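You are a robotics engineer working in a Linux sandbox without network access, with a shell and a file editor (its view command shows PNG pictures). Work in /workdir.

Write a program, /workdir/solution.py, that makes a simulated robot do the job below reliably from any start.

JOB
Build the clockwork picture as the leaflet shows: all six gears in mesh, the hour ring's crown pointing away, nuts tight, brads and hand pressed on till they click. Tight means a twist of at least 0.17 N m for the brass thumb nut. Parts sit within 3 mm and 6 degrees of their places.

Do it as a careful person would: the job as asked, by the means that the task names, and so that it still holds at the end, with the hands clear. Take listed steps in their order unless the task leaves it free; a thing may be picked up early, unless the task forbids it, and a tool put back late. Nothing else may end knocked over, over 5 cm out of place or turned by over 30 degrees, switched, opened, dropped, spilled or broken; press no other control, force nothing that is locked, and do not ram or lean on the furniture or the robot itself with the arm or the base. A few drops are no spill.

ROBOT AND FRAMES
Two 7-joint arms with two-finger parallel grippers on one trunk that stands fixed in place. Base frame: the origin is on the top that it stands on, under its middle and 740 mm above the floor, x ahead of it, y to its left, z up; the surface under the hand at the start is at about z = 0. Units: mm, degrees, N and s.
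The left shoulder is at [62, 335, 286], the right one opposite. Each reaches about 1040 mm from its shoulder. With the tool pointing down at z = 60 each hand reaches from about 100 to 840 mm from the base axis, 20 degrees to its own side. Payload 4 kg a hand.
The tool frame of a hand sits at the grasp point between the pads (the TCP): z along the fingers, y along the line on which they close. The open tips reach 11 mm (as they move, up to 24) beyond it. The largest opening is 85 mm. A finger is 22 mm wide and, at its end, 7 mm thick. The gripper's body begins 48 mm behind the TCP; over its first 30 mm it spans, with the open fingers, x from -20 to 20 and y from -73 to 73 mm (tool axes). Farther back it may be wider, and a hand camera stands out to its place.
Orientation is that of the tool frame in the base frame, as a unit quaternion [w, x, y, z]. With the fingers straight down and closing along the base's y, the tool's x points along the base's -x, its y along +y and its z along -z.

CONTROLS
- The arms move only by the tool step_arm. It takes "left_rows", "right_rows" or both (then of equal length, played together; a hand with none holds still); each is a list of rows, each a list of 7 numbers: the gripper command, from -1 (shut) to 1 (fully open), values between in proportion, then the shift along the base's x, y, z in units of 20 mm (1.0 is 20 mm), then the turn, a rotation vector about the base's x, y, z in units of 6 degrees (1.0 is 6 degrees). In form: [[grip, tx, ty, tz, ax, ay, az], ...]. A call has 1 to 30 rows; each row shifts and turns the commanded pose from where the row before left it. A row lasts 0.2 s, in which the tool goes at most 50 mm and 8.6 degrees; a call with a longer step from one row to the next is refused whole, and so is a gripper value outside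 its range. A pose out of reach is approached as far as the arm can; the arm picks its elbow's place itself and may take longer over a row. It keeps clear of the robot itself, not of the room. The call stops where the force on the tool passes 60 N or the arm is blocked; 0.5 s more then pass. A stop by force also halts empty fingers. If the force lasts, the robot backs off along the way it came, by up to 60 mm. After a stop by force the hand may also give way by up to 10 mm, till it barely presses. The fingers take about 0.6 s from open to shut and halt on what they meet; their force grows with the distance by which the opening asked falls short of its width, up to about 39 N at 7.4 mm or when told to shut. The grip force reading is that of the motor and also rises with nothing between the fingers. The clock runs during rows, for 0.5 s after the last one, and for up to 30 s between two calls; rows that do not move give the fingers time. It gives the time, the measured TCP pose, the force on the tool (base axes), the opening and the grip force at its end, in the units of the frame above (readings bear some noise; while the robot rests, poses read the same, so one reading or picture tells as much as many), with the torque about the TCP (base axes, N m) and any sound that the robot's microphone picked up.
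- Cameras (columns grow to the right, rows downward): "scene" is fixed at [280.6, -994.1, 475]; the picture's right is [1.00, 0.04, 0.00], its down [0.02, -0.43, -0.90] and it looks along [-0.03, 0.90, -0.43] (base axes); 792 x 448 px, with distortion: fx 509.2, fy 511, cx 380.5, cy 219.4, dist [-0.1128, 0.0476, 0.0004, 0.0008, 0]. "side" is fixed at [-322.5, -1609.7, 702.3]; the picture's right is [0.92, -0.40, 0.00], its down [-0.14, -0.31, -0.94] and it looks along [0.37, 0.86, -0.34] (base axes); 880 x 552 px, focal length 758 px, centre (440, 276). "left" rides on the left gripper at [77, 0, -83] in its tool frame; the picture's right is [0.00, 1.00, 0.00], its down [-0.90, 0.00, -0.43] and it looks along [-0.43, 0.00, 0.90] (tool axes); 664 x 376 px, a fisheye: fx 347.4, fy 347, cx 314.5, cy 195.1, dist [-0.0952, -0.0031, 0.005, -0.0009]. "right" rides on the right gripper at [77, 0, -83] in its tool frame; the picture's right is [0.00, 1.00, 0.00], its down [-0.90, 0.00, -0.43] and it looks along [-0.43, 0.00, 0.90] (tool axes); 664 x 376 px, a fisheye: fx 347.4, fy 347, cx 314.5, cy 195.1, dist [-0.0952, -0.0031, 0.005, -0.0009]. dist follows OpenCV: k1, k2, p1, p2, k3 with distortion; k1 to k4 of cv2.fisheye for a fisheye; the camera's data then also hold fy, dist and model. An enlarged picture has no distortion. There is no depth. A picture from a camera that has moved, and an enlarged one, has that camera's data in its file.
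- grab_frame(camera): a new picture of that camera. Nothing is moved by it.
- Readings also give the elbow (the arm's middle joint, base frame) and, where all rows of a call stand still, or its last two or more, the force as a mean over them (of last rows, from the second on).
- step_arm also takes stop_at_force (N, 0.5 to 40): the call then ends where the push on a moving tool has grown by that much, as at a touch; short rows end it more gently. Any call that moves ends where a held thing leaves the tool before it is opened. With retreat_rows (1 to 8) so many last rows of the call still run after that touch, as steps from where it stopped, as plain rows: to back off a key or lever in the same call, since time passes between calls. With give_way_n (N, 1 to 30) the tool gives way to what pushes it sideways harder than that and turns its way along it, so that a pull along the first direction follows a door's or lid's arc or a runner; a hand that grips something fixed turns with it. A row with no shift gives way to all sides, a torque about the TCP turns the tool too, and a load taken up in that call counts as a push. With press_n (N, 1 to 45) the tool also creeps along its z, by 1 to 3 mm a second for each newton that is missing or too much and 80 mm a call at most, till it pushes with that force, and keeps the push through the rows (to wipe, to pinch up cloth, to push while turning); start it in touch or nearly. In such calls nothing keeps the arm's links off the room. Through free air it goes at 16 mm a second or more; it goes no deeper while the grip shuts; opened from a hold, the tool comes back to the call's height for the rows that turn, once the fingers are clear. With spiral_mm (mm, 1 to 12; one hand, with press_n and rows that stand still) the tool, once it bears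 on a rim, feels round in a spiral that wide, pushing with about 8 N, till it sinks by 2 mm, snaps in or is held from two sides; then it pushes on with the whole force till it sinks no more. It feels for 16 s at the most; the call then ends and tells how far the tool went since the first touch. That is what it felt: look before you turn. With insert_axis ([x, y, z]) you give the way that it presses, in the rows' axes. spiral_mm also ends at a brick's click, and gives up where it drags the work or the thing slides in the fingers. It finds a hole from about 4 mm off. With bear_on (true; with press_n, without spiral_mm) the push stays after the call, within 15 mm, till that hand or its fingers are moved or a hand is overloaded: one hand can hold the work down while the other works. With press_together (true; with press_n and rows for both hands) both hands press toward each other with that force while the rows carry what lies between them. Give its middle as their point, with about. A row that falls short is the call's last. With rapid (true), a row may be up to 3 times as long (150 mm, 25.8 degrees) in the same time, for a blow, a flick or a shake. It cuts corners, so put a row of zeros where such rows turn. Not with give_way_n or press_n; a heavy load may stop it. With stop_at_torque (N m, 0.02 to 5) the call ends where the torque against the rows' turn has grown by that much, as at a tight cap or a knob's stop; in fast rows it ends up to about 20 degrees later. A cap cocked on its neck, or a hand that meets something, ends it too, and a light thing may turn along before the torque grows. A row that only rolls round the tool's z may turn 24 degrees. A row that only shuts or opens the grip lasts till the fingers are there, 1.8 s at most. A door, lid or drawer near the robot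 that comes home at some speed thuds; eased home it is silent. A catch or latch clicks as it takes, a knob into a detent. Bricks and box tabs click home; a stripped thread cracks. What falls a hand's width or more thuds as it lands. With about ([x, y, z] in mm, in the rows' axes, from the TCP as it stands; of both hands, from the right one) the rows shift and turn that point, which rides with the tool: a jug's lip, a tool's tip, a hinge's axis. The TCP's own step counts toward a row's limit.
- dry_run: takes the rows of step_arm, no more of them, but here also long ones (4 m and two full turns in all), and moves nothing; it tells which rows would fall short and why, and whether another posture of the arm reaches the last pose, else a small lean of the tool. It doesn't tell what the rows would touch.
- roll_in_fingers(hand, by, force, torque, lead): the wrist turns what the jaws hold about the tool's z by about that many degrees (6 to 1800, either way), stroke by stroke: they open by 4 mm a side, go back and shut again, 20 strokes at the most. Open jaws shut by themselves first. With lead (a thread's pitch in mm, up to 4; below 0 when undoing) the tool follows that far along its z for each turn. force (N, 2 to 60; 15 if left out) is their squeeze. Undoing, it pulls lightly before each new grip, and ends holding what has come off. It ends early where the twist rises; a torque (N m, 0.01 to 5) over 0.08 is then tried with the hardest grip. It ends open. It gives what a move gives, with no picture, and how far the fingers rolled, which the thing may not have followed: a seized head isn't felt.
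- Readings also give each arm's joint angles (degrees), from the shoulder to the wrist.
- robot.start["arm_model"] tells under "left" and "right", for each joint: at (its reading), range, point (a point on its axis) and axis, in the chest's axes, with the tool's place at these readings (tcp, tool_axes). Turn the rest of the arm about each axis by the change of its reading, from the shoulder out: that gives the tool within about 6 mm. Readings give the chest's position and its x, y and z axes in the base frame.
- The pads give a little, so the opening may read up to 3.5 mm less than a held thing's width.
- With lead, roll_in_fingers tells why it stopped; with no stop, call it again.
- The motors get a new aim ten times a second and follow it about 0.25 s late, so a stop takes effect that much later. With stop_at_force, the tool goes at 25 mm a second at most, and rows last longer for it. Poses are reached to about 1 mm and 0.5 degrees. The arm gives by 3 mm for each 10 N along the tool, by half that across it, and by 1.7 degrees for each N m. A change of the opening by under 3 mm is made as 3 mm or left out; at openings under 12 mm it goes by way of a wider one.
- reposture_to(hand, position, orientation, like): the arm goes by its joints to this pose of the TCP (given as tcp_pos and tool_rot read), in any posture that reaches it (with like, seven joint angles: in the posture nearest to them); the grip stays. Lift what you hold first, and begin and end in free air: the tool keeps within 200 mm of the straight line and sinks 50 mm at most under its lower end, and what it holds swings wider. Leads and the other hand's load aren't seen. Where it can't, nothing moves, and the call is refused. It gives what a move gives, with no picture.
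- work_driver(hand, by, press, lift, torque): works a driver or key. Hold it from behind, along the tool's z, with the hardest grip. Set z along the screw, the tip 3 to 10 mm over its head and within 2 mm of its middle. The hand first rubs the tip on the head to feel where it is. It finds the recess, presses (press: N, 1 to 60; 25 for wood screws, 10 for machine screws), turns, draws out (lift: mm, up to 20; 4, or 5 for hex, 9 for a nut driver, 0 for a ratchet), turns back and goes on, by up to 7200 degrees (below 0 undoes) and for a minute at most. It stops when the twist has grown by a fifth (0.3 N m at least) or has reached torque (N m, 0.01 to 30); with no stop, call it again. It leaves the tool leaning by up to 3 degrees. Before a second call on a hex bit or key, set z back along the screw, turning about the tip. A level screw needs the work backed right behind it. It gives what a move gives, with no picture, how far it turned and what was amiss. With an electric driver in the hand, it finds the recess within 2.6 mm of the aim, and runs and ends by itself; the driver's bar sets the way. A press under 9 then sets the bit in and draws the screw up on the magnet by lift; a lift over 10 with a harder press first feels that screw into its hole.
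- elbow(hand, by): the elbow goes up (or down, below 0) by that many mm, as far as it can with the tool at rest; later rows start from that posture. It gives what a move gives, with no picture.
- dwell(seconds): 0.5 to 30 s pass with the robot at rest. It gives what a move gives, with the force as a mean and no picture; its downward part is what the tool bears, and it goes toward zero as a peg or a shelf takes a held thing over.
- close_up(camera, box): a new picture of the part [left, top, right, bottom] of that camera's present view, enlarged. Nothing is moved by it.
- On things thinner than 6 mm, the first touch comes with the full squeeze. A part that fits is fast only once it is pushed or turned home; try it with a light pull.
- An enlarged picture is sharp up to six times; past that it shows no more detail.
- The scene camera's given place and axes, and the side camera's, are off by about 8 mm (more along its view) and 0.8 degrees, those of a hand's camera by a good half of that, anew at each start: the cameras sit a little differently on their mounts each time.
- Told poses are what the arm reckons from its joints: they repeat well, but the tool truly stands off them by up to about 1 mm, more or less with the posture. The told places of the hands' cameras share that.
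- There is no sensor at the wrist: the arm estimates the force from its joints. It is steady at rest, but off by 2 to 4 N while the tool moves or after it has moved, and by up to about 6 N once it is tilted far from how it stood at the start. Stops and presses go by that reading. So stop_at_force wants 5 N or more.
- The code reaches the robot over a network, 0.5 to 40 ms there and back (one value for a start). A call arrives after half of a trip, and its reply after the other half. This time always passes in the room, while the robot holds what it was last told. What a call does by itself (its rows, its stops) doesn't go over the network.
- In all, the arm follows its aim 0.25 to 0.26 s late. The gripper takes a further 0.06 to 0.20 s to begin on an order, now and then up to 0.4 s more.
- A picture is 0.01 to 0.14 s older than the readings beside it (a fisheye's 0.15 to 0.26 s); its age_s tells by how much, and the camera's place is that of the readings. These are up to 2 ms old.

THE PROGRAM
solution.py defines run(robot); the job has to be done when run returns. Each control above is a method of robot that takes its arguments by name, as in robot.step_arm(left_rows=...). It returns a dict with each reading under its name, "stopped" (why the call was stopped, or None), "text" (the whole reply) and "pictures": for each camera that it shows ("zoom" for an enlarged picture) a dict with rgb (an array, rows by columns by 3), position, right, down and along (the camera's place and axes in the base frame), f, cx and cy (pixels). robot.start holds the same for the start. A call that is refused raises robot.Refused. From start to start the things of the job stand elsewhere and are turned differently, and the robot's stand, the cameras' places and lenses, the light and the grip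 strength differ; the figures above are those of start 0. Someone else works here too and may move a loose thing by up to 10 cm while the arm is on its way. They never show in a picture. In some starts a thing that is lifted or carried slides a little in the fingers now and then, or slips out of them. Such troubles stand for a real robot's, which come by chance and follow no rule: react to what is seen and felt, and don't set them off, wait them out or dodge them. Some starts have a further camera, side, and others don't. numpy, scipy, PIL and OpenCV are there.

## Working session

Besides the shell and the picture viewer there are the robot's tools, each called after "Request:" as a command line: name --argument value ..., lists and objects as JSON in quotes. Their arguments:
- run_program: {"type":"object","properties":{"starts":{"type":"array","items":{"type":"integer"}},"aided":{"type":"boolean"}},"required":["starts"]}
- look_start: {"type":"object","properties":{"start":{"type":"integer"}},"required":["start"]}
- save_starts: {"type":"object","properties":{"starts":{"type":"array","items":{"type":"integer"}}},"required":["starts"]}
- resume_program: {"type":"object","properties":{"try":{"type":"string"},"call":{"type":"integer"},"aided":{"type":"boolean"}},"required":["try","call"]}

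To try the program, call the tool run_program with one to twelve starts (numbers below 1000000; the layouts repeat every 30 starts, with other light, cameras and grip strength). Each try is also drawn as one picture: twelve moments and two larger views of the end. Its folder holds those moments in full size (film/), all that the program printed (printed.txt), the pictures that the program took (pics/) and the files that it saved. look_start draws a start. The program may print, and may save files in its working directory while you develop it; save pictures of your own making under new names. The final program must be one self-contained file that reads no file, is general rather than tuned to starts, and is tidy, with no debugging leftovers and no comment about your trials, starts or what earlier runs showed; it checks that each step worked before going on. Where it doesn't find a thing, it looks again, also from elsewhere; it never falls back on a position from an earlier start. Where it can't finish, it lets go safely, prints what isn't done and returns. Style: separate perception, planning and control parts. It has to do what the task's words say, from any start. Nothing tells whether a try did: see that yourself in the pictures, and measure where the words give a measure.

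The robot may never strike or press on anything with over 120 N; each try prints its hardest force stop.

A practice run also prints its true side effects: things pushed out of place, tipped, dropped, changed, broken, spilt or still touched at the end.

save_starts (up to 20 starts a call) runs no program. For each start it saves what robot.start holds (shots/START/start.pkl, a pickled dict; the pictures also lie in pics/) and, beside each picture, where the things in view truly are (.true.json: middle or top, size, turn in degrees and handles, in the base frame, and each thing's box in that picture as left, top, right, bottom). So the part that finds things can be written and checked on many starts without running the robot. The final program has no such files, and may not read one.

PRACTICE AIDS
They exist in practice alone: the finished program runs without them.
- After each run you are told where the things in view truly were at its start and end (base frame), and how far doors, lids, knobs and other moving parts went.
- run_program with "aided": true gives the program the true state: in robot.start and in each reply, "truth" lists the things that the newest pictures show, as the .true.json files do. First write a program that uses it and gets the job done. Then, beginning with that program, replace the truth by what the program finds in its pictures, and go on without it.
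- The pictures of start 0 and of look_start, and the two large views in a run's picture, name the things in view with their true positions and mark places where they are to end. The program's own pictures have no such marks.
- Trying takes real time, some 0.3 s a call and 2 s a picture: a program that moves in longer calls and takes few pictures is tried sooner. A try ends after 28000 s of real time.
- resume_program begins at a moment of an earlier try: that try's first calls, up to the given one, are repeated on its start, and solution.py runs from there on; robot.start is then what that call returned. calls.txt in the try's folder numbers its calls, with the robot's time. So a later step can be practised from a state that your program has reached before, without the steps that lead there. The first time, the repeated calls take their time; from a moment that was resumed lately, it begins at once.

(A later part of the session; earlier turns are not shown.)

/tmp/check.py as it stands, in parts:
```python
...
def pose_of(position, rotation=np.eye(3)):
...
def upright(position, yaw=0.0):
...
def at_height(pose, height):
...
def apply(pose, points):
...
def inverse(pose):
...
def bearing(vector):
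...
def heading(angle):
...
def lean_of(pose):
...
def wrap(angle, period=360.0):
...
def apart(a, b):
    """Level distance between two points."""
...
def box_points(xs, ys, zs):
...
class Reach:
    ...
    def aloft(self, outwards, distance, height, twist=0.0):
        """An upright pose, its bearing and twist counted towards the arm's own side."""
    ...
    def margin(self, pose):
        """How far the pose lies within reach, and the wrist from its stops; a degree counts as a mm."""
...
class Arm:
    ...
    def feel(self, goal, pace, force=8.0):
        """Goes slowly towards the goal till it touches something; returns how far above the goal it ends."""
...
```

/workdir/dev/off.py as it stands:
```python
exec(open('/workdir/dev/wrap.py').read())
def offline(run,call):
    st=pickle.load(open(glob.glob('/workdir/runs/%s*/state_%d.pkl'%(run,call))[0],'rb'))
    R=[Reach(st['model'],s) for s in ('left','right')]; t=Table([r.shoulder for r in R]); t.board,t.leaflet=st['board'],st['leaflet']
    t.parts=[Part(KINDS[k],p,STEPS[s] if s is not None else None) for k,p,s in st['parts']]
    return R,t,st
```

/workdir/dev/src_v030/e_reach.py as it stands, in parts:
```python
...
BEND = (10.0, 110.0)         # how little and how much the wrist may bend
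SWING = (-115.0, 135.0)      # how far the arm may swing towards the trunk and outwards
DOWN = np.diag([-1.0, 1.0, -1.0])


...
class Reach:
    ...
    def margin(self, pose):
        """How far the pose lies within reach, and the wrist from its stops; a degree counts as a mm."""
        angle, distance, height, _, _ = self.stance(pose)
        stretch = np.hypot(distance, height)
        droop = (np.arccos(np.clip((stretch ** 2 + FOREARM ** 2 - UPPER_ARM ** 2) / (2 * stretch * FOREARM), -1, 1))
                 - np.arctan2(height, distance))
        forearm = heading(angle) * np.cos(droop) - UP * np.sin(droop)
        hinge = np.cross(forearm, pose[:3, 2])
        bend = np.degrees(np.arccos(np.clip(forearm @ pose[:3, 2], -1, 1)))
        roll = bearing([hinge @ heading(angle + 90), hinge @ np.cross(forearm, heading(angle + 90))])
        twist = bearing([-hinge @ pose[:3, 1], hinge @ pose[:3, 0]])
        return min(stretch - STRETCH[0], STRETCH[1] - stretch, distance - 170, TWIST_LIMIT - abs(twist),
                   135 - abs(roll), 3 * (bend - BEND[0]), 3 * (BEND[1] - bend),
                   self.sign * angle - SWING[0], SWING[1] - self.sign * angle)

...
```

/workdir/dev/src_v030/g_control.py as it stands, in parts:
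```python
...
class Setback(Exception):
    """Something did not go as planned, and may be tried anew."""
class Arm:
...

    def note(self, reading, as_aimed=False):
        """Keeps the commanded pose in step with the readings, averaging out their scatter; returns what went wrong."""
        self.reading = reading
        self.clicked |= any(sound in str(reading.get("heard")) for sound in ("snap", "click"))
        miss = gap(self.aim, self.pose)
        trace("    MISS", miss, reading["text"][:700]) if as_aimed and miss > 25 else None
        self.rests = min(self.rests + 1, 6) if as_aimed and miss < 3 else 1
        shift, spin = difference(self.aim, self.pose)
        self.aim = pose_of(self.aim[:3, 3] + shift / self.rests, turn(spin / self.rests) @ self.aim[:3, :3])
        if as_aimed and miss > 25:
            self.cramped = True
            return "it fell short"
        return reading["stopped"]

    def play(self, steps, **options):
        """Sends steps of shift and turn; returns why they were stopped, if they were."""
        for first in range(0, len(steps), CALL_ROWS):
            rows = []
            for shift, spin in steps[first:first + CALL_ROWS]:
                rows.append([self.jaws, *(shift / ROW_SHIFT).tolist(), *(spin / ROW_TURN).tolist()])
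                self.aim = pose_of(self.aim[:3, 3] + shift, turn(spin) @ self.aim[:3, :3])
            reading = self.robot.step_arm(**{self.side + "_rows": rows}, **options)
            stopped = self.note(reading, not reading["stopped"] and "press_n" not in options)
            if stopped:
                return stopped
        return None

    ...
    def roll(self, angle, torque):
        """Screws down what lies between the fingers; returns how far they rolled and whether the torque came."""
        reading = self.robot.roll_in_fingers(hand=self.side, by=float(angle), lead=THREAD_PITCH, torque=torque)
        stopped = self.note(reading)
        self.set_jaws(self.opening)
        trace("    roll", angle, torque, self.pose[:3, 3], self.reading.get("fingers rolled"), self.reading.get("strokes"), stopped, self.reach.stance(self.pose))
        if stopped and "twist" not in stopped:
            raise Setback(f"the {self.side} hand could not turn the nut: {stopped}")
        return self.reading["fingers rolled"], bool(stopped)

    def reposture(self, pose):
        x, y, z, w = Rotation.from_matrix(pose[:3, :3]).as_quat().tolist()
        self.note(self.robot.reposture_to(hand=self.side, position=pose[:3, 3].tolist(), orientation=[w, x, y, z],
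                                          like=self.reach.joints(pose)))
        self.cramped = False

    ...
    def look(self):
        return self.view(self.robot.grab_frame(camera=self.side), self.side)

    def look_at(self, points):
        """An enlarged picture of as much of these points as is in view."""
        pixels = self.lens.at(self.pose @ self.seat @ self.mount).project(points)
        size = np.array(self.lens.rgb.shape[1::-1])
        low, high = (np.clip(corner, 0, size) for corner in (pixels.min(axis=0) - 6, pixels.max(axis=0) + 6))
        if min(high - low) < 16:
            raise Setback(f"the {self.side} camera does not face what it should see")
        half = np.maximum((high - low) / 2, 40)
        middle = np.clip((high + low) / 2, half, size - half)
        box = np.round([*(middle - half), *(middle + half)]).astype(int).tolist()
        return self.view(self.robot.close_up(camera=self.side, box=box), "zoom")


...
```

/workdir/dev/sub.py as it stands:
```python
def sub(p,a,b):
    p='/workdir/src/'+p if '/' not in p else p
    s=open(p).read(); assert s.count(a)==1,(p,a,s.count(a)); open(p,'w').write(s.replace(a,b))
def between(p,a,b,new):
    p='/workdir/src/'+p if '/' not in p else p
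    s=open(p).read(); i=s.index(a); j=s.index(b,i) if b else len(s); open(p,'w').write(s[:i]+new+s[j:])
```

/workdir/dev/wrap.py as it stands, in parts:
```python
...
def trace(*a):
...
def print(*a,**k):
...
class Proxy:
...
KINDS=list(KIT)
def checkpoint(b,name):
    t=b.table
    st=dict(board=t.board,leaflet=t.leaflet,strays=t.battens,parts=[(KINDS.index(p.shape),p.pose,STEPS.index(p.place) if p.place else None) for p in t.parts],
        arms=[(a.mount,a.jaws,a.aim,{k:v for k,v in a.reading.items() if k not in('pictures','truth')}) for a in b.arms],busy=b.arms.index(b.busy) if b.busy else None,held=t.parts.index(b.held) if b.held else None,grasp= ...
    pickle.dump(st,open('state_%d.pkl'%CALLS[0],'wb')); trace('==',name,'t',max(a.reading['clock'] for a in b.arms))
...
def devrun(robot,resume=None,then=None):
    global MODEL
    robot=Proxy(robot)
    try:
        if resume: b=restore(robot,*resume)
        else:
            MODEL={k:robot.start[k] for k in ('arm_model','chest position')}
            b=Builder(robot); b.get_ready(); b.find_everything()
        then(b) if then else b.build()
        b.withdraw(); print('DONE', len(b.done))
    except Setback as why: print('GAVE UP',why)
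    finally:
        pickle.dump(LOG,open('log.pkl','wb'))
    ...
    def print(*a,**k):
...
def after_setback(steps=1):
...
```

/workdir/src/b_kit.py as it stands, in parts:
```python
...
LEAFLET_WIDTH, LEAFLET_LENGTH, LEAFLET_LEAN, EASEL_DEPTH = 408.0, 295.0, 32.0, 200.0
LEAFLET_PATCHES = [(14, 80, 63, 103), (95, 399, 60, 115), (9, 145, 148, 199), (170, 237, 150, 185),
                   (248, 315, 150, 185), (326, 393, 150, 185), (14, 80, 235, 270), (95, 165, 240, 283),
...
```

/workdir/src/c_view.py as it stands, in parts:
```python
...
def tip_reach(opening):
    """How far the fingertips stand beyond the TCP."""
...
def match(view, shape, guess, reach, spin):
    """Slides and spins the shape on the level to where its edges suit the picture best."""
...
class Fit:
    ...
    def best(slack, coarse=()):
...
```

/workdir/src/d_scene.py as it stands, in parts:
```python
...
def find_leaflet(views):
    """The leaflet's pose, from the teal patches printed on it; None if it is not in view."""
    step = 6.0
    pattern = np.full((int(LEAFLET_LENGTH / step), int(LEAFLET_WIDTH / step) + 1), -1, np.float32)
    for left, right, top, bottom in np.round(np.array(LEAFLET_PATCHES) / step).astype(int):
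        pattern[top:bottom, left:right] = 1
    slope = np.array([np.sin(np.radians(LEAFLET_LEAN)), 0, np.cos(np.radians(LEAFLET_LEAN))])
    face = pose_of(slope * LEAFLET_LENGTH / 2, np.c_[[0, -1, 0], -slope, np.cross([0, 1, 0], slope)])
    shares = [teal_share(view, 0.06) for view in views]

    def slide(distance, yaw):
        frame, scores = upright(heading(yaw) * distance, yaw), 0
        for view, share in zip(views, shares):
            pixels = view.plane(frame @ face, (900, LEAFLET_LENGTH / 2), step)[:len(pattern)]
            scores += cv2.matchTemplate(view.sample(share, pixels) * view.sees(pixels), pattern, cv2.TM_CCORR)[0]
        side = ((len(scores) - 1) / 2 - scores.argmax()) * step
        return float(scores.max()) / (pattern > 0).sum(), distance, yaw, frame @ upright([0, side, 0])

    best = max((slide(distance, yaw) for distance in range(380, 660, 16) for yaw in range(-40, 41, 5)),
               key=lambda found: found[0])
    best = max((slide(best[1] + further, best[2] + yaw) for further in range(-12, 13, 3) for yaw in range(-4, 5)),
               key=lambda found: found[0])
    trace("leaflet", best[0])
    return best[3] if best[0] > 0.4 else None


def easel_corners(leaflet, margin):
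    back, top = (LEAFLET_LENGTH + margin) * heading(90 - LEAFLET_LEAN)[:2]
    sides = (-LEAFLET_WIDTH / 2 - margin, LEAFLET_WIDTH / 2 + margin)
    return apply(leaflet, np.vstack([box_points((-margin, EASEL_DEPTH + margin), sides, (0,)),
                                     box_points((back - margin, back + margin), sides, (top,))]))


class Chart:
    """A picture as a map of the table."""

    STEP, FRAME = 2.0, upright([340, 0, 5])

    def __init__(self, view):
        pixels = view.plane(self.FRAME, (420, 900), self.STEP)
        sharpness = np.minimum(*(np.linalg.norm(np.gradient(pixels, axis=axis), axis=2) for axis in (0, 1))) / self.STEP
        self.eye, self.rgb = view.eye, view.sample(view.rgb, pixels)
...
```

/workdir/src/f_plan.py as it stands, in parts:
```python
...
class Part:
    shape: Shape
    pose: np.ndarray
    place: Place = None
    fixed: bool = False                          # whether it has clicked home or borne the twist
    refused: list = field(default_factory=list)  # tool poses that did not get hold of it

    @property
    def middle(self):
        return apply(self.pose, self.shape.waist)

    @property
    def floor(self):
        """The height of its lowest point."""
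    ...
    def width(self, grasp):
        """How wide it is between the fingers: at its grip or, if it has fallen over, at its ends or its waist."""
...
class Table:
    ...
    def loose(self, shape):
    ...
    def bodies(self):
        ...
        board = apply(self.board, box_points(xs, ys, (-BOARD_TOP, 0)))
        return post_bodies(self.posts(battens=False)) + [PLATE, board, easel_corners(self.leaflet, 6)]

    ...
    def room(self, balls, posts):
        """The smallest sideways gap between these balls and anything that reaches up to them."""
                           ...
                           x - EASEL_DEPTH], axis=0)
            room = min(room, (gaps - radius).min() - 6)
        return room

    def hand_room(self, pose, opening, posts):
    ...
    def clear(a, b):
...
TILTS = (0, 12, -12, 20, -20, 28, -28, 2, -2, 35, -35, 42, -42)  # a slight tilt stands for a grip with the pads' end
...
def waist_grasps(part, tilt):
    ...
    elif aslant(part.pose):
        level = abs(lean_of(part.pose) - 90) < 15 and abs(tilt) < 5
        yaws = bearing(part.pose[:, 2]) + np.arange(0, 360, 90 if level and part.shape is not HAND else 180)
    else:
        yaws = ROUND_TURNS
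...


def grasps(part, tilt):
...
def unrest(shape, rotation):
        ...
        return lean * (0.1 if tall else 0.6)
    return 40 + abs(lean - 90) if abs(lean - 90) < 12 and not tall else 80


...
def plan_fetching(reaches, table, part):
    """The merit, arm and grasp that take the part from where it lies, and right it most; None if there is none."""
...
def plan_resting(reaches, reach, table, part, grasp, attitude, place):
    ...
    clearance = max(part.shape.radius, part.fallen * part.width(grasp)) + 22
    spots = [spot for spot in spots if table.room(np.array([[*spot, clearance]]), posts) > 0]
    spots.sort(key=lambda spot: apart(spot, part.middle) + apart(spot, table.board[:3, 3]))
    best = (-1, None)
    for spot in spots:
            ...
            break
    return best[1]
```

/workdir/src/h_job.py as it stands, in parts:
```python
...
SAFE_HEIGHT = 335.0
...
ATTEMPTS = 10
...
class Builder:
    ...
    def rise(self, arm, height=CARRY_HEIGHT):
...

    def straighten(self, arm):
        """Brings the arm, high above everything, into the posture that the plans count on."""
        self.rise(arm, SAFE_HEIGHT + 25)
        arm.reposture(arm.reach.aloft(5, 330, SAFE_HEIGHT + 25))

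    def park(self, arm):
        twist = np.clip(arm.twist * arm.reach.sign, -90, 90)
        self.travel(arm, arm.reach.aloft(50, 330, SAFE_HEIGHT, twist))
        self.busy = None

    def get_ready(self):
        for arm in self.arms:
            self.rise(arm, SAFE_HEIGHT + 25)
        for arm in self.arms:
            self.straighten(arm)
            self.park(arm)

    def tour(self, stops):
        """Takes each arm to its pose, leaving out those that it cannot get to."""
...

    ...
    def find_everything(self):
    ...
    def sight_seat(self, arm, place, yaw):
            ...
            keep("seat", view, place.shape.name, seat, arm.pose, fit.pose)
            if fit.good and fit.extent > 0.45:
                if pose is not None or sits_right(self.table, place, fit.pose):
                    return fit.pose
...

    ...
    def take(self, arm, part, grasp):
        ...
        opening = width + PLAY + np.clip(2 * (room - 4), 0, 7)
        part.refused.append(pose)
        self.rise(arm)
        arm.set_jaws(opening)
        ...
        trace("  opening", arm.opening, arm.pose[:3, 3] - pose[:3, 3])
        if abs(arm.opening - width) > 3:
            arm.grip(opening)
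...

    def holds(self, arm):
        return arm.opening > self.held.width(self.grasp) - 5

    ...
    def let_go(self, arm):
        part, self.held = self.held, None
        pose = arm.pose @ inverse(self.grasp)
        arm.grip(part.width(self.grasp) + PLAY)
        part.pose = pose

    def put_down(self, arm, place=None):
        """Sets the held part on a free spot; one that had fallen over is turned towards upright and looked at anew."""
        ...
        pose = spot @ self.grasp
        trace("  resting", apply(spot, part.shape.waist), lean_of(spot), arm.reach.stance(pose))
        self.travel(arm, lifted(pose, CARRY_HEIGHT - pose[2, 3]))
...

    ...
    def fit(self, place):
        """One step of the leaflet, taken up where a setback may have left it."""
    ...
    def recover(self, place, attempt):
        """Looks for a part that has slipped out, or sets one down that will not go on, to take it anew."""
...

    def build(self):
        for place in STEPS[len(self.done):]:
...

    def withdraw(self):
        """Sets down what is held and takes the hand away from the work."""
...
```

View /workdir/pics/m.png

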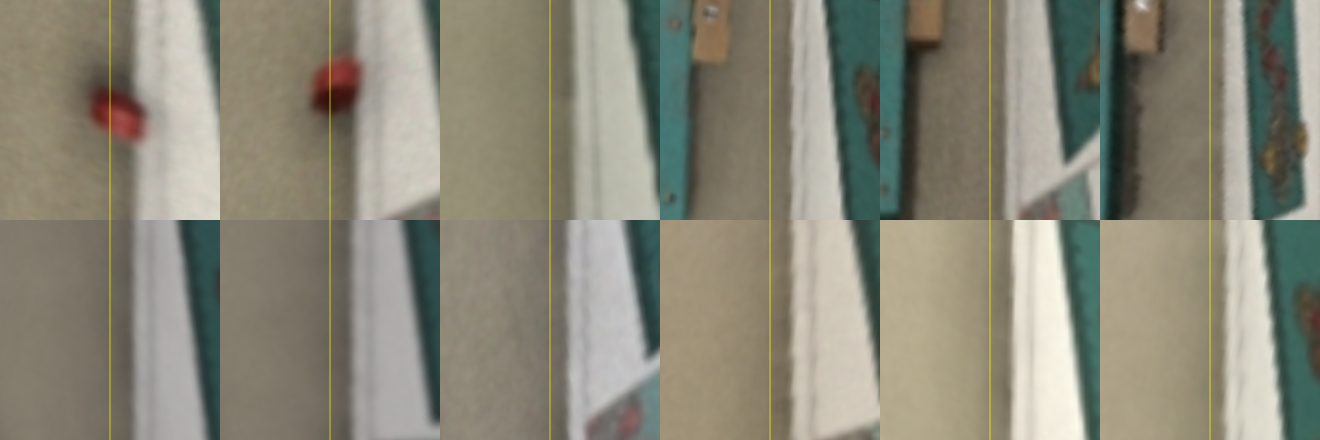

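```bash
cd /workdir && cp -r src dev/src_v036 && python - <<'E'
exec(open('dev/sub.py').read())
# 1 seat quality
sub('h_job.py',"            if fit.good and fit.extent > 0.45:\n","            if fit.quality > (0.72 if place.fast else 0.6) and fit.extent > 0.45:\n")
# 2 widths, refused resting spots
sub('h_job.py',"abs(arm.opening - width) > 3:","abs(arm.opening - width) > max(3, 0.14 * width):")
sub('h_job.py',"arm.opening > self.held.width(self.grasp) - 5","arm.opening > 0.72 * self.held.width(self.grasp)")
sub('h_job.py',"""        trace("  resting", apply""","""        part.refused.append(pose)
        trace("  resting", apply""")
sub('h_job.py',"""        part, self.held = self.held, None
        pose = arm.pose""","""        part, self.held = self.held, None
        part.refused.clear()
        pose = arm.pose""")
sub('f_plan.py',"# tool poses that did not get hold of it","# tool poses in which taking or leaving it failed")
sub('f_plan.py',"""    spots = [spot for spot in spots if table.room(np.array([[*spot, clearance]]), posts) > 0]
""","""    spots = [spot for spot in spots if table.room(np.array([[*spot, clearance]]), posts) > 0
             and all(apart(spot, other[:3, 3]) > 90 for other in part.refused)]
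""")
sub('e_reach.py',"SWING = (-115.0, 135.0)      # how far the arm may swing towards the trunk and outwards\n","SWING = (-115.0, 135.0)      # how far the arm may swing towards the trunk and outwards\nBEHIND = 130.0               # how far behind its shoulder the wrist may get on the trunk's side\n")
sub('e_reach.py',"""                   self.sign * angle - SWING[0], SWING[1] - self.sign * angle)""","""                   self.sign * angle - SWING[0], SWING[1] - self.sign * angle,
                   BEHIND + distance * heading(min(self.sign * angle, 0))[0])""")
# 3 flips, leaflet
sub('f_plan.py',"return 40 + abs(lean - 90) if abs(lean - 90) < 12 and not tall else 80","return 40 + max(87 - lean, 3 * (lean - 87)) if abs(lean - 88) < 10 and not tall else 80")
sub('b_kit.py',"LEAFLET_PATCHES =","LEAFLET_FOOT = 6.0  # how far before that edge its face would meet the table\nLEAFLET_PATCHES =")
sub('d_scene.py',"face = pose_of(slope * LEAFLET_LENGTH / 2, np.c_[[0, -1, 0], -slope, np.cross([0, 1, 0], slope)])","axes = np.c_[[0, -1, 0], -slope, np.cross([0, 1, 0], slope)]\n    face = pose_of(slope * LEAFLET_LENGTH / 2 - [LEAFLET_FOOT, 0, 0], axes)")
sub('d_scene.py',"range(380, 660, 16)","range(386, 666, 16)")
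between('d_scene.py',"def easel_corners","class Chart",'''def easel_corners(leaflet):
    """Corners of a body that covers the leaflet and its easel, with a margin except at its foot."""
    back, top = (LEAFLET_LENGTH + 6) * heading(90 - LEAFLET_LEAN)[:2]
    sides = (-LEAFLET_WIDTH / 2 - 6, LEAFLET_WIDTH / 2 + 6)
    return apply(leaflet, np.vstack([box_points((-1, EASEL_DEPTH + 6), sides, (0,)),
                                     box_points((back - 12, back + 6), sides, (top,))]))


''')
s=open('src/f_plan.py').read().replace("easel_corners(self.leaflet, 6)","easel_corners(self.leaflet)"); open('src/f_plan.py','w').write(s)
sub('f_plan.py',"room = min(room, (gaps - radius).min() - 6)","room = min(room, (gaps - radius - np.clip(z / 6, 0, 10)).min())")
sub('c_view.py',"    return best[1]\n\ndef tealness" if False else "    return best[1]\n","    return best[1]\n") if False else None
E
cat > solution.py <<'E'
exec(open('/workdir/dev/wrap.py').read())
def run(robot):
    def then(b):
        b.table.leaflet=b.table.leaflet@upright([6,0,0]); after_setback(2)(b)
    devrun(robot,('036_start9',355),then)
E
python dev/build.py /tmp/x.py; grep -n "^355\| 355 " runs/036_start9/calls.txt | head -3; sed -n 1,3p runs/036_start9/calls.txt
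```

```text
1868 lines; long: [] []
355:355 673.3 s step_arm
1 0.1 s grab_frame
2 0.1 s grab_frame
3 1.7 s step_arm
```

Request:
resume_program --try "036_start9" --call 355 --aided true

```text
start 9: the program ran to its end; ended at 901 s after 105 calls; force stops 0; side effects: none; picture: runs/037_start9/film.png
truly, at the start (base frame, mm): largest brass gear middle [438.0, 314.0, 14.0], turned -81.0 degrees; large pewter gear middle [151.0, -51.0, 7.0], turned 126.0 degrees; smallest copper gear middle [381.0, 392.0, 7.0], turned -176.0 degrees; medium brass gear middle [218.0, -300.0, 7.0], turned -157.0 degrees; small pewter gear middle [335.0, -163.0, 7.0], turned 58.0 degrees; broad copper gear middle [483.0, -220.0, 7.0], turned 103.0 degrees; copper spacer middle [145.0, 208.0, 7.0], turned 88.0 degrees; copper spacer middle [165.0, 140.0, 7.0], turned -166.0 degrees; hour ring middle [270.0, 403.0, 12.0], turned -7.0 degrees; enamel brad middle [198.0, 133.0, 6.0], turned 2.0 degrees; enamel brad middle [407.0, -160.0, 6.0], turned 80.0 degrees; enamel brad middle [32.0, -108.0, 6.0], turned 120.0 degrees; enamel brad middle [335.0, -320.0, 6.0], turned 48.0 degrees; enamel brad middle [496.0, 446.0, 6.0], turned -145.0 degrees; brass thumb nut middle [425.0, 230.0, 7.0], turned -161.0 degrees; brass thumb nut middle [265.0, 265.0, 7.0], turned -24.0 degrees
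truly, at the end (base frame, mm): largest brass gear middle [316.0, 172.0, 34.0], turned 15.0 degrees; large pewter gear middle [327.0, 116.0, 27.0], turned -112.0 degrees; smallest copper gear middle [292.0, 91.0, 27.0], turned 102.0 degrees; medium brass gear middle [283.0, 55.0, 27.0], turned -138.0 degrees; small pewter gear middle [321.0, 42.0, 27.0], turned 107.0 degrees; broad copper gear middle [347.0, 9.0, 27.0], turned -92.0 degrees; copper spacer middle [145.0, 208.0, 7.0], turned 88.0 degrees; copper spacer middle [165.0, 140.0, 7.0], turned -166.0 degrees; hour ring middle [270.0, 403.0, 12.0], turned -7.0 degrees; enamel brad middle [292.0, 91.0, 40.0], turned -135.0 degrees; enamel brad middle [320.0, 43.0, 40.0], turned -75.0 degrees; enamel brad middle [283.0, 55.0, 40.0], turned 150.0 degrees; enamel brad middle [508.0, 36.0, 8.0], turned -171.0 degrees; enamel brad middle [327.0, 115.0, 40.0], turned -75.0 degrees; brass thumb nut middle [425.0, 230.0, 7.0], turned -161.0 degrees; brass thumb nut middle [265.0, 265.0, 7.0], turned -24.0 degrees
[460] Setback: the enamel brad is out of reach
[460] Setback: the enamel brad is out of reach
[460] Setback: the enamel brad is out of reach
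[460] Setback: the enamel brad is out of reach
[460] Setback: the enamel brad is out of reach
[460] Setback: the enamel brad is out of reach
[460] Setback: the enamel brad is out of reach
[460] Setback: the enamel brad is out of reach
[460] Setback: the enamel brad is out of reach
[460] Setback: the enamel brad is out of reach
[460] GAVE UP the enamel brad could not be fitted
```

```bash
cd /workdir && grep -v "blob\|board\|feel" runs/037_start9/trace.txt | cut -c1-210 | head -50; python - <<'E'
exec(open('/workdir/dev/off.py').read())
R,t,st=offline('037_start9',460)
p=t.loose(BRAD)[0]; print(six(p.pose),lean_of(p.pose),bearing(p.pose[:,2]),apply(inverse(t.leaflet),p.middle))
posts=t.posts(but=p)
for tilt in TILTS:
    print(tilt,[(round(bearing(( p.pose@g)[:,1])),round(t.hand_room(p.pose@g,p.width(g)+8,posts),1),[round(r.margin(p.pose@g)) for r in R]) for g in grasps(p,tilt)])
E
```

```text
[359]   seat [0. 0. 0. 0. 0. 0.] 0.0 0.0
[361]   seat [ 0.65 -0.13 -1.03 -0.51  1.02  8.9 ] 0.6 0.6
[363]   seat [-0.11 -0.47 -2.53  0.37  0.78 12.24] 0.53 0.53
[366]   seat [ 0.16  0.7  -1.89 -1.16  0.79 -3.34] 0.55 0.55
[369]       fits enamel brad [(89, -134, 8, 0.49, 0.49), (88, -136, 8, 0.49, 0.49), (90, 47, 8, 0.48, 0.48), (88, 29, 8, 0.41, 0.41)]
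[370]     covered []
[370]     spots []
[372]     covered []
[372]     spots []
[376]       fits enamel brad [(0, 0, 0, 0.0, 0.0), (90, 7, 8, 0.0, 0.0), (90, 28, 8, 0.0, 0.0), (90, 138, 8, 0.0, 0.0)]
[377]       fits enamel brad [(0, 0, 0, 0.0, 0.0), (90, -28, 8, 0.0, 0.0), (90, 53, 8, 0.0, 0.0), (90, 131, 8, 0.0, 0.0)]
[378]       fits enamel brad [(84, -1, 8, 0.43, 0.43), (90, -72, 8, 0.26, 0.26), (87, 170, 8, 0.24, 0.24), (179, 138, 11, 0.22, 0.22)]
[378]     covered []
[378]     spots []
[382]       fits enamel brad [(90, 136, 8, 0.43, 0.43), (93, 5, 8, 0.42, 0.42), (89, -45, 8, 0.4, 0.4), (88, -174, 8, 0.34, 0.34)]
[382]     covered []
[382]     spots []
[384]     covered []
[384]     spots []
[386]     covered []
[386]     spots []
[390]       fits enamel brad [(89, -81, 8, 0.9, 0.9), (89, -80, 8, 0.9, 0.9), (90, 101, 8, 0.83, 0.83), (90, 98, 8, 0.69, 0.69)]
[391]       fits enamel brad [(89, 91, 8, 0.3, 0.3), (91, 17, 8, 0.26, 0.26), (90, 59, 8, 0.36, 0.18), (90, -154, 8, 0.25, 0.25)]
[391] == step 9 enamel brad t 736.8
[393]   lies enamel brad left [ 208.59   10.2    11.25    6.69 -179.63   -0.3 ] 0.97 0.97 [-51.74 547.82 -29.14  21.74  42.  ]
[396]   opening 15.6 [-0.1   0.16  0.05]
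[396]   resting [345.58 -79.76   8.18] 87.35 [-76.29 654.25 -70.17 136.29 -51.  ]
[406]       fits enamel brad [(180, -143, 11, 0.97, 0.97), (1, 61, 2, 0.78, 0.78), (91, -33, 8, 0.51, 0.51), (91, -36, 8, 0.49, 0.49)]
[407]       fits enamel brad [(90, 77, 8, 0.43, 0.24), (90, -80, 8, 0.39, 0.19), (90, 6, 8, 0.43, 0.1), (89, 88, 8, 0.26, 0.15)]
[410]   lies enamel brad right [ 345.36  -80.68   11.31  -16.73 -178.9     0.1 ] 0.97 0.97 [  8.38 400.45 -29.16 -68.38  42.  ]
[413]   opening 16.1 [0.49 0.61 0.7 ]
[413]   resting [194.47 219.69   8.21] 86.85 [103.78 497.12 -70.41 -88.78 -51.  ]
[423]       fits enamel brad [(89, 15, 8, 0.8, 0.8), (85, -167, 8, 0.59, 0.59), (88, 101, 8, 0.44, 0.44), (92, -151, 8, 0.44, 0.44)]
[426]   lies enamel brad left [190.64 223.04   8.12  21.01  90.29  43.3 ] 0.99 0.99 [-10.1  323.92  -4.87  24.98  35.  ]
[429]   opening 15.6 [ 0.15 -0.26 -0.15]
[429]   resting [464.8  130.69   5.78] 12.92 [-50.01 540.72 -31.87 125.01 -42.  ]
[438]       fits enamel brad [(0, -75, 0, 0.92, 0.92), (180, -102, 11, 0.61, 0.61), (92, -28, 8, 0.5, 0.5), (86, -135, 8, 0.49, 0.49)]
[440]   lies enamel brad left [465.03 128.78   0.03   0.02   0.     0.04] 0.91 0.91 [ -26.42  452.26   50.6  -123.51    0.  ]
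[443]   opening 16.1 [-1.13 -0.18  1.67]
[444]   held [-1.12 -0.42 28.07] [ 0.17  0.09 -0.04  0.02  0.03  0.01] 0.97 0.72
[448]   held [-0.95 -0.33 28.03] [ 0.46  0.18 -0.26  0.01  0.01  0.05] 0.97 0.67
[450]   short 1.12
[455]     heard snap
[455]   press 25 [ 0.86 -0.81 -1.93] [-5.0, 5.1, 25.9]
[460]   seat [-0.15 -0.22  0.25  0.27 -0.37  0.27] 0.91 0.9
[460] == step 10 enamel brad t 900.9
[460] Setback: the enamel brad is out of reach
[460] == setback t 900.9
[460] Setback: the enamel brad is out of reach
[460] == setback t 900.9
[508.46  42.29   7.97  71.49  58.35 -46.95] 88.87114709239877 -80.70383558566081 [-6.86 -3.55  8.05]
0 [(9, np.float64(-22.9), [20, 76]), (99, np.float64(-9.1), [14, 2]), (-171, np.float64(-22.9), [82, 32]), (-81, np.float64(-36.1), [82, 76])]
12 [(9, np.float64(-22.0), [41, 70]), (-171, np.float64(-26.0), [77, 50])]
-12 [(9, np.float64(-26.0), [9, 74]), (-171, np.float64(-22.0), [64, 21])]
20 [(9, np.float64(-21.8), [52, 66]), (-171, np.float64(-28.3), [74, 67])]
-20 [(9, np.float64(-28.3), [6, 57]), (-171, np.float64(-21.8), [52, 17])]
28 [(9, np.float64(-22.5), [54, 39]), (-171, np.float64(-31.5), [60, 83])]
-28 [(9, np.float64(-31.5), [4, 41]), (-171, np.float64(-22.5), [32, 14])]
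2 [(9, np.float64(-23.2), [22, 75]), (99, np.float64(-10.0), [16, 3]), (-171, np.float64(-22.5), [82, 34]), (-81, np.float64(-35.4), [82, 76])]
-2 [(9, np.float64(-22.5), [18, 76]), (99, np.float64(-8.0), [13, 1]), (-171, np.float64(-23.2), [82, 30]), (-81, np.float64(-36.6), [82, 75])]
35 [(9, np.float64(-23.9), [56, 15]), (-171, np.float64(-34.9), [33, 78])]
-35 [(9, np.float64(-34.9), [3, 27]), (-171, np.float64(-23.9), [13, 14])]
42 [(9, np.float64(-26.2), [47, -7]), (-171, np.float64(-38.7), [7, 70])]
-42 [(9, np.float64(-38.7), [5, 16]), (-171, np.float64(-26.2), [-1, -7])]
```

```bash
cd /workdir && grep -A2 "resting" runs/037_start9/trace.txt runs/036_start9/trace.txt | cut -c1-200 | grep -v "fits\|^--"; sed -n 394,406p runs/037_start9/calls.txt; ls runs/037_start9/pics | awk -F_ '$1>394 && $1<407' | grep png
```

```text
runs/037_start9/trace.txt:[396]   resting [345.58 -79.76   8.18] 87.35 [-76.29 654.25 -70.17 136.29 -51.  ]
runs/037_start9/trace.txt-[401]     feel [-0.23 -0.04  5.46] [-1.2, -0.9, -0.2] stopped in row 16 (left hand): the force on the tool changed by as muc
runs/037_start9/trace.txt:[413]   resting [194.47 219.69   8.21] 86.85 [103.78 497.12 -70.41 -88.78 -51.  ]
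runs/037_start9/trace.txt-[418]     feel [ 0.14 -0.46  4.9 ] [-0.7, -2.0, 1.5] stopped in row 17 (right hand): the force on the tool changed by as mu
runs/037_start9/trace.txt:[429]   resting [464.8  130.69   5.78] 12.92 [-50.01 540.72 -31.87 125.01 -42.  ]
runs/037_start9/trace.txt-[433]     feel [-0.2  -0.4   3.64] [-1.2, -0.3, -0.4] stopped in row 16 (left hand): the force on the tool changed by as muc
runs/036_start9/trace.txt:[199]   resting [ 195.96 -140.34   20.32] 72.23 [ -47.13  641.78 -130.41 -132.87  -66.  ]
runs/036_start9/trace.txt-[204]     feel [-0.42  0.07  3.09] [-0.5, -0.9, 4.1] None
runs/036_start9/trace.txt:[427]   resting [255.58 -80.09   8.48] 95.97 [-90.05 522.41 -31.38 120.05 -42.  ]
runs/036_start9/trace.txt-[431]     feel [0.37 0.29 3.26] [-1.2, 1.0, 4.6] None
runs/036_start9/trace.txt:[443]   resting [435.58 -79.42   8.36] 96.0 [  55.96  566.56  -31.46 -130.96  -42.  ]
runs/036_start9/trace.txt-[447]     feel [0.34 0.3  2.94] [-0.6, -1.1, 6.5] None
runs/036_start9/trace.txt:[460]   resting [435.58 -79.42   8.49] 96.42 [  55.93  566.26  -31.24 -130.93  -42.  ]
runs/036_start9/trace.txt-[465]     feel [-0.42  0.6   3.02] [-0.8, -2.0, 7.4] None
runs/036_start9/trace.txt:[479]   resting [435.58 -79.42   4.9 ] 5.92 [  55.71  563.61  -34.54 -130.71  -42.  ]
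runs/036_start9/trace.txt-[483]     feel [0.06 0.12 6.12] [-0.3, -1.2, 2.6] stopped in row 14 (right hand): the force on the tool changed by as mu
394 747.3 s step_arm
395 750.2 s step_arm
396 751.5 s step_arm
397 753.7 s step_arm
398 760.2 s step_arm
399 761.3 s step_arm
400 762.9 s step_arm
401 766.5 s step_arm
402 768.0 s step_arm
403 769.7 s step_arm
404 776.2 s step_arm
405 776.3 s grab_frame
406 776.5 s close_up
399_left.png
400_right.png
402_zoom.png
404_zoom.png
406_zoom.png
```

```bash
cd /workdir && python - <<'E'
exec(open('dev/sub.py').read())
sub('f_plan.py',"""        level = abs(lean_of(part.pose) - 90) < 15 and abs(tilt) < 5
        yaws = bearing(part.pose[:, 2]) + np.arange(0, 360, 90 if level and part.shape is not HAND else 180)
""","""        by_ends = abs(lean_of(part.pose) - 90) < 15 and part.shape is not HAND
        yaws = bearing(part.pose[:, 2]) + np.arange(0, 360, 90 if by_ends else 180)
""")
sub('f_plan.py',"40 + max(87 - lean, 3 * (lean - 87)) if abs(lean - 88) < 10","40 + max(84 - lean, 2.5 * (lean - 84)) if abs(lean - 87) < 11")
E
python - <<'E'
exec(open('/workdir/dev/off.py').read())
R,t,st=offline('037_start9',460)
p=t.loose(BRAD)[0]
posts=t.posts(but=p)
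for tilt in TILTS:
    print(tilt,[(round(bearing(( p.pose@g)[:,1])),round(float(t.hand_room(p.pose@g,p.width(g)+8,posts)),1),[round(r.margin(p.pose@g)) for r in R]) for g in grasps(p,tilt)][1::2])
print(plan_fetching(R,t,p))
E
```

```text
0 [(99, -9.1, [14, 2]), (-81, -36.1, [82, 76])]
12 [(99, -3.1, [35, 16]), (-81, -65.8, [87, 69])]
-12 [(99, -37.0, [5, -3]), (-81, -6.0, [59, 66])]
20 [(99, -1.9, [43, 36]), (-81, -83.7, [87, 29])]
-20 [(99, -54.5, [2, -5]), (-81, -1.9, [43, 36])]
28 [(99, -0.1, [44, 26]), (-81, -100.8, [52, -9])]
-28 [(99, -71.7, [1, -9]), (-81, -0.1, [31, 26])]
2 [(99, -10.0, [16, 3]), (-81, -35.4, [82, 76])]
-2 [(99, -8.0, [13, 1]), (-81, -36.6, [82, 75])]
35 [(99, -3.3, [47, 33]), (-81, -101.0, [23, -41])]
-35 [(99, -85.7, [1, -41]), (-81, 1.1, [9, 12])]
42 [(99, -48.3, [36, 18]), (-81, -95.1, [-4, -70])]
-42 [(99, -97.9, [-4, -70]), (-81, 1.5, [-6, -7])]
None
```

```bash
cd /workdir && python - <<'E'
exec(open('dev/sub.py').read())
sub('f_plan.py',"np.clip(z / 6, 0, 10)","np.clip(z / 6 - 4, -2, 10)")
E
python - <<'E'
exec(open('/workdir/dev/off.py').read())
R,t,st=offline('037_start9',460)
p=t.loose(BRAD)[0]
posts=t.posts(but=p)
for tilt in TILTS:
    print(tilt,[(round(bearing(( p.pose@g)[:,1])),round(float(t.hand_room(p.pose@g,p.width(g)+8,posts)),1),[round(r.margin(p.pose@g)) for r in R]) for g in grasps(p,tilt)][1::2])
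print(plan_fetching(R,t,p))
E
cat > solution.py <<'E'
exec(open('/workdir/dev/wrap.py').read())
def run(robot):
    devrun(robot,('037_start9',460),after_setback(1))
E
tail -2 runs/037_start9/calls.txt
```

```text
0 [(99, -9.1, [14, 2]), (-81, -36.1, [82, 76])]
12 [(99, -0.2, [35, 16]), (-81, -65.8, [87, 69])]
-12 [(99, -37.0, [5, -3]), (-81, -6.0, [59, 66])]
20 [(99, 1.5, [43, 36]), (-81, -83.7, [87, 29])]
-20 [(99, -54.5, [2, -5]), (-81, 1.5, [43, 36])]
28 [(99, 3.7, [44, 26]), (-81, -98.1, [52, -9])]
-28 [(99, -71.7, [1, -9]), (-81, 3.7, [31, 26])]
2 [(99, -10.0, [16, 3]), (-81, -35.4, [82, 76])]
-2 [(99, -8.0, [13, 1]), (-81, -36.6, [82, 75])]
35 [(99, -3.3, [47, 33]), (-81, -97.8, [23, -41])]
-35 [(99, -83.9, [1, -41]), (-81, 5.1, [9, 12])]
42 [(99, -48.3, [36, 18]), (-81, -92.0, [-4, -70])]
-42 [(99, -93.9, [-4, -70]), (-81, 5.5, [-6, -7])]
(np.float64(-50.78502831872521), <__main__.Reach object at 0x7f4f21d6bcb0>, array([[  0.12,  -0.02,   0.99, -22.03],
       [ -0.99,   0.01,   0.12,  -3.77],
       [ -0.01,  -1.  ,  -0.02,   4.48],
       [  0.  ,   0.  ,   0.  ,   1.  ]]))
459 901.0 s close_up
460 901.1 s close_up
```

Request:
resume_program --try "037_start9" --call 460 --aided true

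```text
start 9: the program ran to its end; ended at 1038 s after 60 calls; force stops 0; side effects: none; picture: runs/038_start9/film.png
truly, at the start (base frame, mm): largest brass gear middle [438.0, 314.0, 14.0], turned -81.0 degrees; large pewter gear middle [151.0, -51.0, 7.0], turned 126.0 degrees; smallest copper gear middle [381.0, 392.0, 7.0], turned -176.0 degrees; medium brass gear middle [218.0, -300.0, 7.0], turned -157.0 degrees; small pewter gear middle [335.0, -163.0, 7.0], turned 58.0 degrees; broad copper gear middle [483.0, -220.0, 7.0], turned 103.0 degrees; copper spacer middle [145.0, 208.0, 7.0], turned 88.0 degrees; copper spacer middle [165.0, 140.0, 7.0], turned -166.0 degrees; hour ring middle [270.0, 403.0, 12.0], turned -7.0 degrees; enamel brad middle [198.0, 133.0, 6.0], turned 2.0 degrees; enamel brad middle [407.0, -160.0, 6.0], turned 80.0 degrees; enamel brad middle [32.0, -108.0, 6.0], turned 120.0 degrees; enamel brad middle [335.0, -320.0, 6.0], turned 48.0 degrees; enamel brad middle [496.0, 446.0, 6.0], turned -145.0 degrees; brass thumb nut middle [425.0, 230.0, 7.0], turned -161.0 degrees; brass thumb nut middle [265.0, 265.0, 7.0], turned -24.0 degrees
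truly, at the end (base frame, mm): largest brass gear middle [316.0, 172.0, 34.0], turned 15.0 degrees; large pewter gear middle [327.0, 116.0, 27.0], turned -112.0 degrees; smallest copper gear middle [292.0, 91.0, 27.0], turned 102.0 degrees; medium brass gear middle [283.0, 55.0, 27.0], turned -138.0 degrees; small pewter gear middle [321.0, 42.0, 27.0], turned 107.0 degrees; broad copper gear middle [347.0, 9.0, 27.0], turned -92.0 degrees; copper spacer middle [145.0, 208.0, 7.0], turned 88.0 degrees; copper spacer middle [165.0, 140.0, 7.0], turned -166.0 degrees; hour ring middle [270.0, 403.0, 12.0], turned -7.0 degrees; enamel brad middle [292.0, 91.0, 40.0], turned -135.0 degrees; enamel brad middle [320.0, 43.0, 40.0], turned -75.0 degrees; enamel brad middle [283.0, 55.0, 40.0], turned 150.0 degrees; enamel brad middle [347.0, 9.0, 40.0], turned -30.0 degrees; enamel brad middle [327.0, 115.0, 40.0], turned -75.0 degrees; brass thumb nut middle [425.0, 230.0, 7.0], turned -161.0 degrees; brass thumb nut middle [265.0, 265.0, 7.0], turned -24.0 degrees
[520] DONE 11
```

```bash
cd /workdir && python - <<'E'
exec(open('dev/sub.py').read())
sub('g_control.py','''    def note(self, reading''','''    def call(self, control, **arguments):
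        try:
            return getattr(self.robot, control)(**arguments)
        except self.robot.Refused as why:
            self.aim = self.pose
            raise Setback(f"{control} was refused: {why}") from why

    def note(self, reading''')
sub('g_control.py','self.robot.step_arm(**{','self.call("step_arm", **{')
sub('g_control.py','self.robot.roll_in_fingers(hand','self.call("roll_in_fingers", hand')
sub('g_control.py','''self.robot.reposture_to(hand=self.side, position=pose[:3, 3].tolist(), orientation=[w, x, y, z],
                                          like''','''self.call("reposture_to", hand=self.side, position=pose[:3, 3].tolist(), orientation=[w, x, y, z],
                            like''')
sub('g_control.py','self.robot.grab_frame(camera','self.call("grab_frame", camera')
sub('g_control.py','self.robot.close_up(camera','self.call("close_up", camera')
between('h_job.py','    def straighten','    def park','''    def straighten(self, arm):
        """Brings the arm, high above everything, into the posture that the plans count on."""
        with contextlib.suppress(Setback):
            self.rise(arm, SAFE_HEIGHT + 25)
        self.rise(arm, SAFE_HEIGHT - 80)
        for outwards in (5, 35, -25):
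            with contextlib.suppress(Setback):
                return arm.reposture(arm.reach.aloft(outwards, 330, SAFE_HEIGHT + 25))
        raise Setback(f"the {arm.side} arm cannot change its posture")

''')
between('h_job.py','    def get_ready','    def tour','''    def get_ready(self):
        for arm in self.arms:
            self.straighten(arm)
        for arm in self.arms:
            self.park(arm)

''')
between('h_job.py','    def build(self)','    def withdraw','''    def take_step(self, place, attempt):
        if attempt:
            self.recover(place, attempt - 1)
        self.fit(place)

    def build(self):
        for place in STEPS[len(self.done):]:
            checkpoint(self, f"step {len(self.done)} {place.shape.name}")
            persist(functools.partial(self.take_step, place), ATTEMPTS, f"fit the {place.shape.name}")
            self.done.append(place)

''')
between('h_job.py','def run(robot)',None,'''def persist(action, attempts, aim):
    """Tries the action, which is told the number of the attempt, till it gets through without a setback."""
    for attempt in range(attempts):
        try:
            return action(attempt)
        except Setback as why:
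            print("Setback:", why)
            checkpoint(BUILDER[0], "setback")
    raise Setback(f"could not {aim}")


def run(robot):
    builder = Builder(robot)
    with reporting():
        persist(lambda _: builder.get_ready(), 3, "get the arms ready")
        persist(lambda _: builder.find_everything(), 3, "survey the table")
        builder.build()
    with reporting():
        persist(lambda _: builder.withdraw(), 3, "take the hands clear")
    missing = [place.shape.name for place in STEPS if place not in builder.done]
    print("Not done: " + ", ".join(missing) if missing else "The clockwork picture is built.")
''')
sub('h_job.py','''def run(robot)''','''@contextlib.contextmanager
def reporting():
    try:
        yield
    except Setback as why:
        print("Giving up:", why)


def run(robot)''')
sub('dev/wrap.py',"def checkpoint(b,name):\n","BUILDER=[None]\ndef checkpoint(b,name):\n    BUILDER[0]=b\n")
sub('dev/wrap.py',"        then(b) if then","        BUILDER[0]=b\n        then(b) if then")
E
grep -n "def tealness" -B3 src/d_scene.py | head; tail -3 src/c_view.py; python dev/build.py /tmp/x.py; python -m pyflakes /tmp/x.py 2>&1 | head; python - <<'E'
import re
s=open('/tmp/x.py').read()
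print([ (i+1) for i,l in enumerate(s.split('\n')) if re.match(r'(def|class|@)',l) and not s.split('\n')[i-1].startswith('@') and (s.split('\n')[i-1].strip() or s.split('\n')[i-2].strip())])
import ast
t=ast.parse(s); names=[n.name for n in ast.walk(t) if isinstance(n,(ast.FunctionDef,ast.ClassDef))]+[x.id for n in t.body if isinstance(n,ast.Assign) for tg in n.targets for x in ast.walk(tg) if isinstance(x,ast.Name)]
print([n for n in names if len(re.findall(r'\b'+n+r'\b',s))<2])
E
cat dev/build.py
```

```text
1-
2:def tealness(view, blur):
            if fit and fit.quality * fit.support > best[0] and has_colour(view, shape, fit.pose):
                best = (fit.quality * fit.support, (shape, fit.pose))
    return best[1]
1893 lines; long: [] []
python3.13: No module named pyflakes
[]
['run']
"""Concatenates src/ into a self-contained solution.py without the development lines."""
import glob,re,sys
lines=[]
for f in sorted(glob.glob('/workdir/src/*.py')):
    text=open(f).read().strip('\n')
    lines+=[l for l in text.split('\n') if not re.match(r'\s*(trace|keep|checkpoint)\(',l)]+['','']
text='\n'.join(lines).rstrip('\n')+'\n'
compile(text,'solution.py','exec')
out=sys.argv[1] if len(sys.argv)>1 else '/workdir/solution.py'
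open(out,'w').write(text)
print(len(text.split('\n')),'lines; long:',[i+1 for i,l in enumerate(text.split('\n')) if len(l)>120], re.findall(r'trace|keep\(|checkpoint|six\(|DEBUG',text))
```

```bash
cd /workdir && python - <<'E'
exec(open('dev/sub.py').read())
between('h_job.py','    def withdraw','def persist','''    def withdraw(self, attempt):
        """Sets down what is held, on a free spot or else where the hand is, and takes the hand away from the work."""
        arm = self.busy
        if self.held and not attempt:
            self.put_down(arm)
        elif self.held:
            arm.feel(at_height(arm.aim, tip_reach(arm.opening)), 3.0)
            self.let_go(arm)
        if arm:
            self.park(arm)


''')
sub('h_job.py','persist(lambda _: builder.withdraw(), 3,','persist(builder.withdraw, 3,')
sub('dev/wrap.py','b.withdraw();','b.withdraw(0);')
E
python dev/build.py; cp solution.py dev/solution_v039.py; tail -45 solution.py
```

```text
1892 lines; long: [] []
    def build(self):
        for place in STEPS[len(self.done):]:
            persist(functools.partial(self.take_step, place), ATTEMPTS, f"fit the {place.shape.name}")
            self.done.append(place)

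    def withdraw(self, attempt):
        """Sets down what is held, on a free spot or else where the hand is, and takes the hand away from the work."""
        arm = self.busy
        if self.held and not attempt:
            self.put_down(arm)
        elif self.held:
            arm.feel(at_height(arm.aim, tip_reach(arm.opening)), 3.0)
            self.let_go(arm)
        if arm:
            self.park(arm)


def persist(action, attempts, aim):
    """Tries the action, which is told the number of the attempt, till it gets through without a setback."""
    for attempt in range(attempts):
        try:
            return action(attempt)
        except Setback as why:
            print("Setback:", why)
    raise Setback(f"could not {aim}")


@contextlib.contextmanager
def reporting():
    try:
        yield
    except Setback as why:
        print("Giving up:", why)


def run(robot):
    builder = Builder(robot)
    with reporting():
        persist(lambda _: builder.get_ready(), 3, "get the arms ready")
        persist(lambda _: builder.find_everything(), 3, "survey the table")
        builder.build()
    with reporting():
        persist(builder.withdraw, 3, "take the hands clear")
    missing = [place.shape.name for place in STEPS if place not in builder.done]
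    print("Not done: " + ", ".join(missing) if missing else "The clockwork picture is built.")
```

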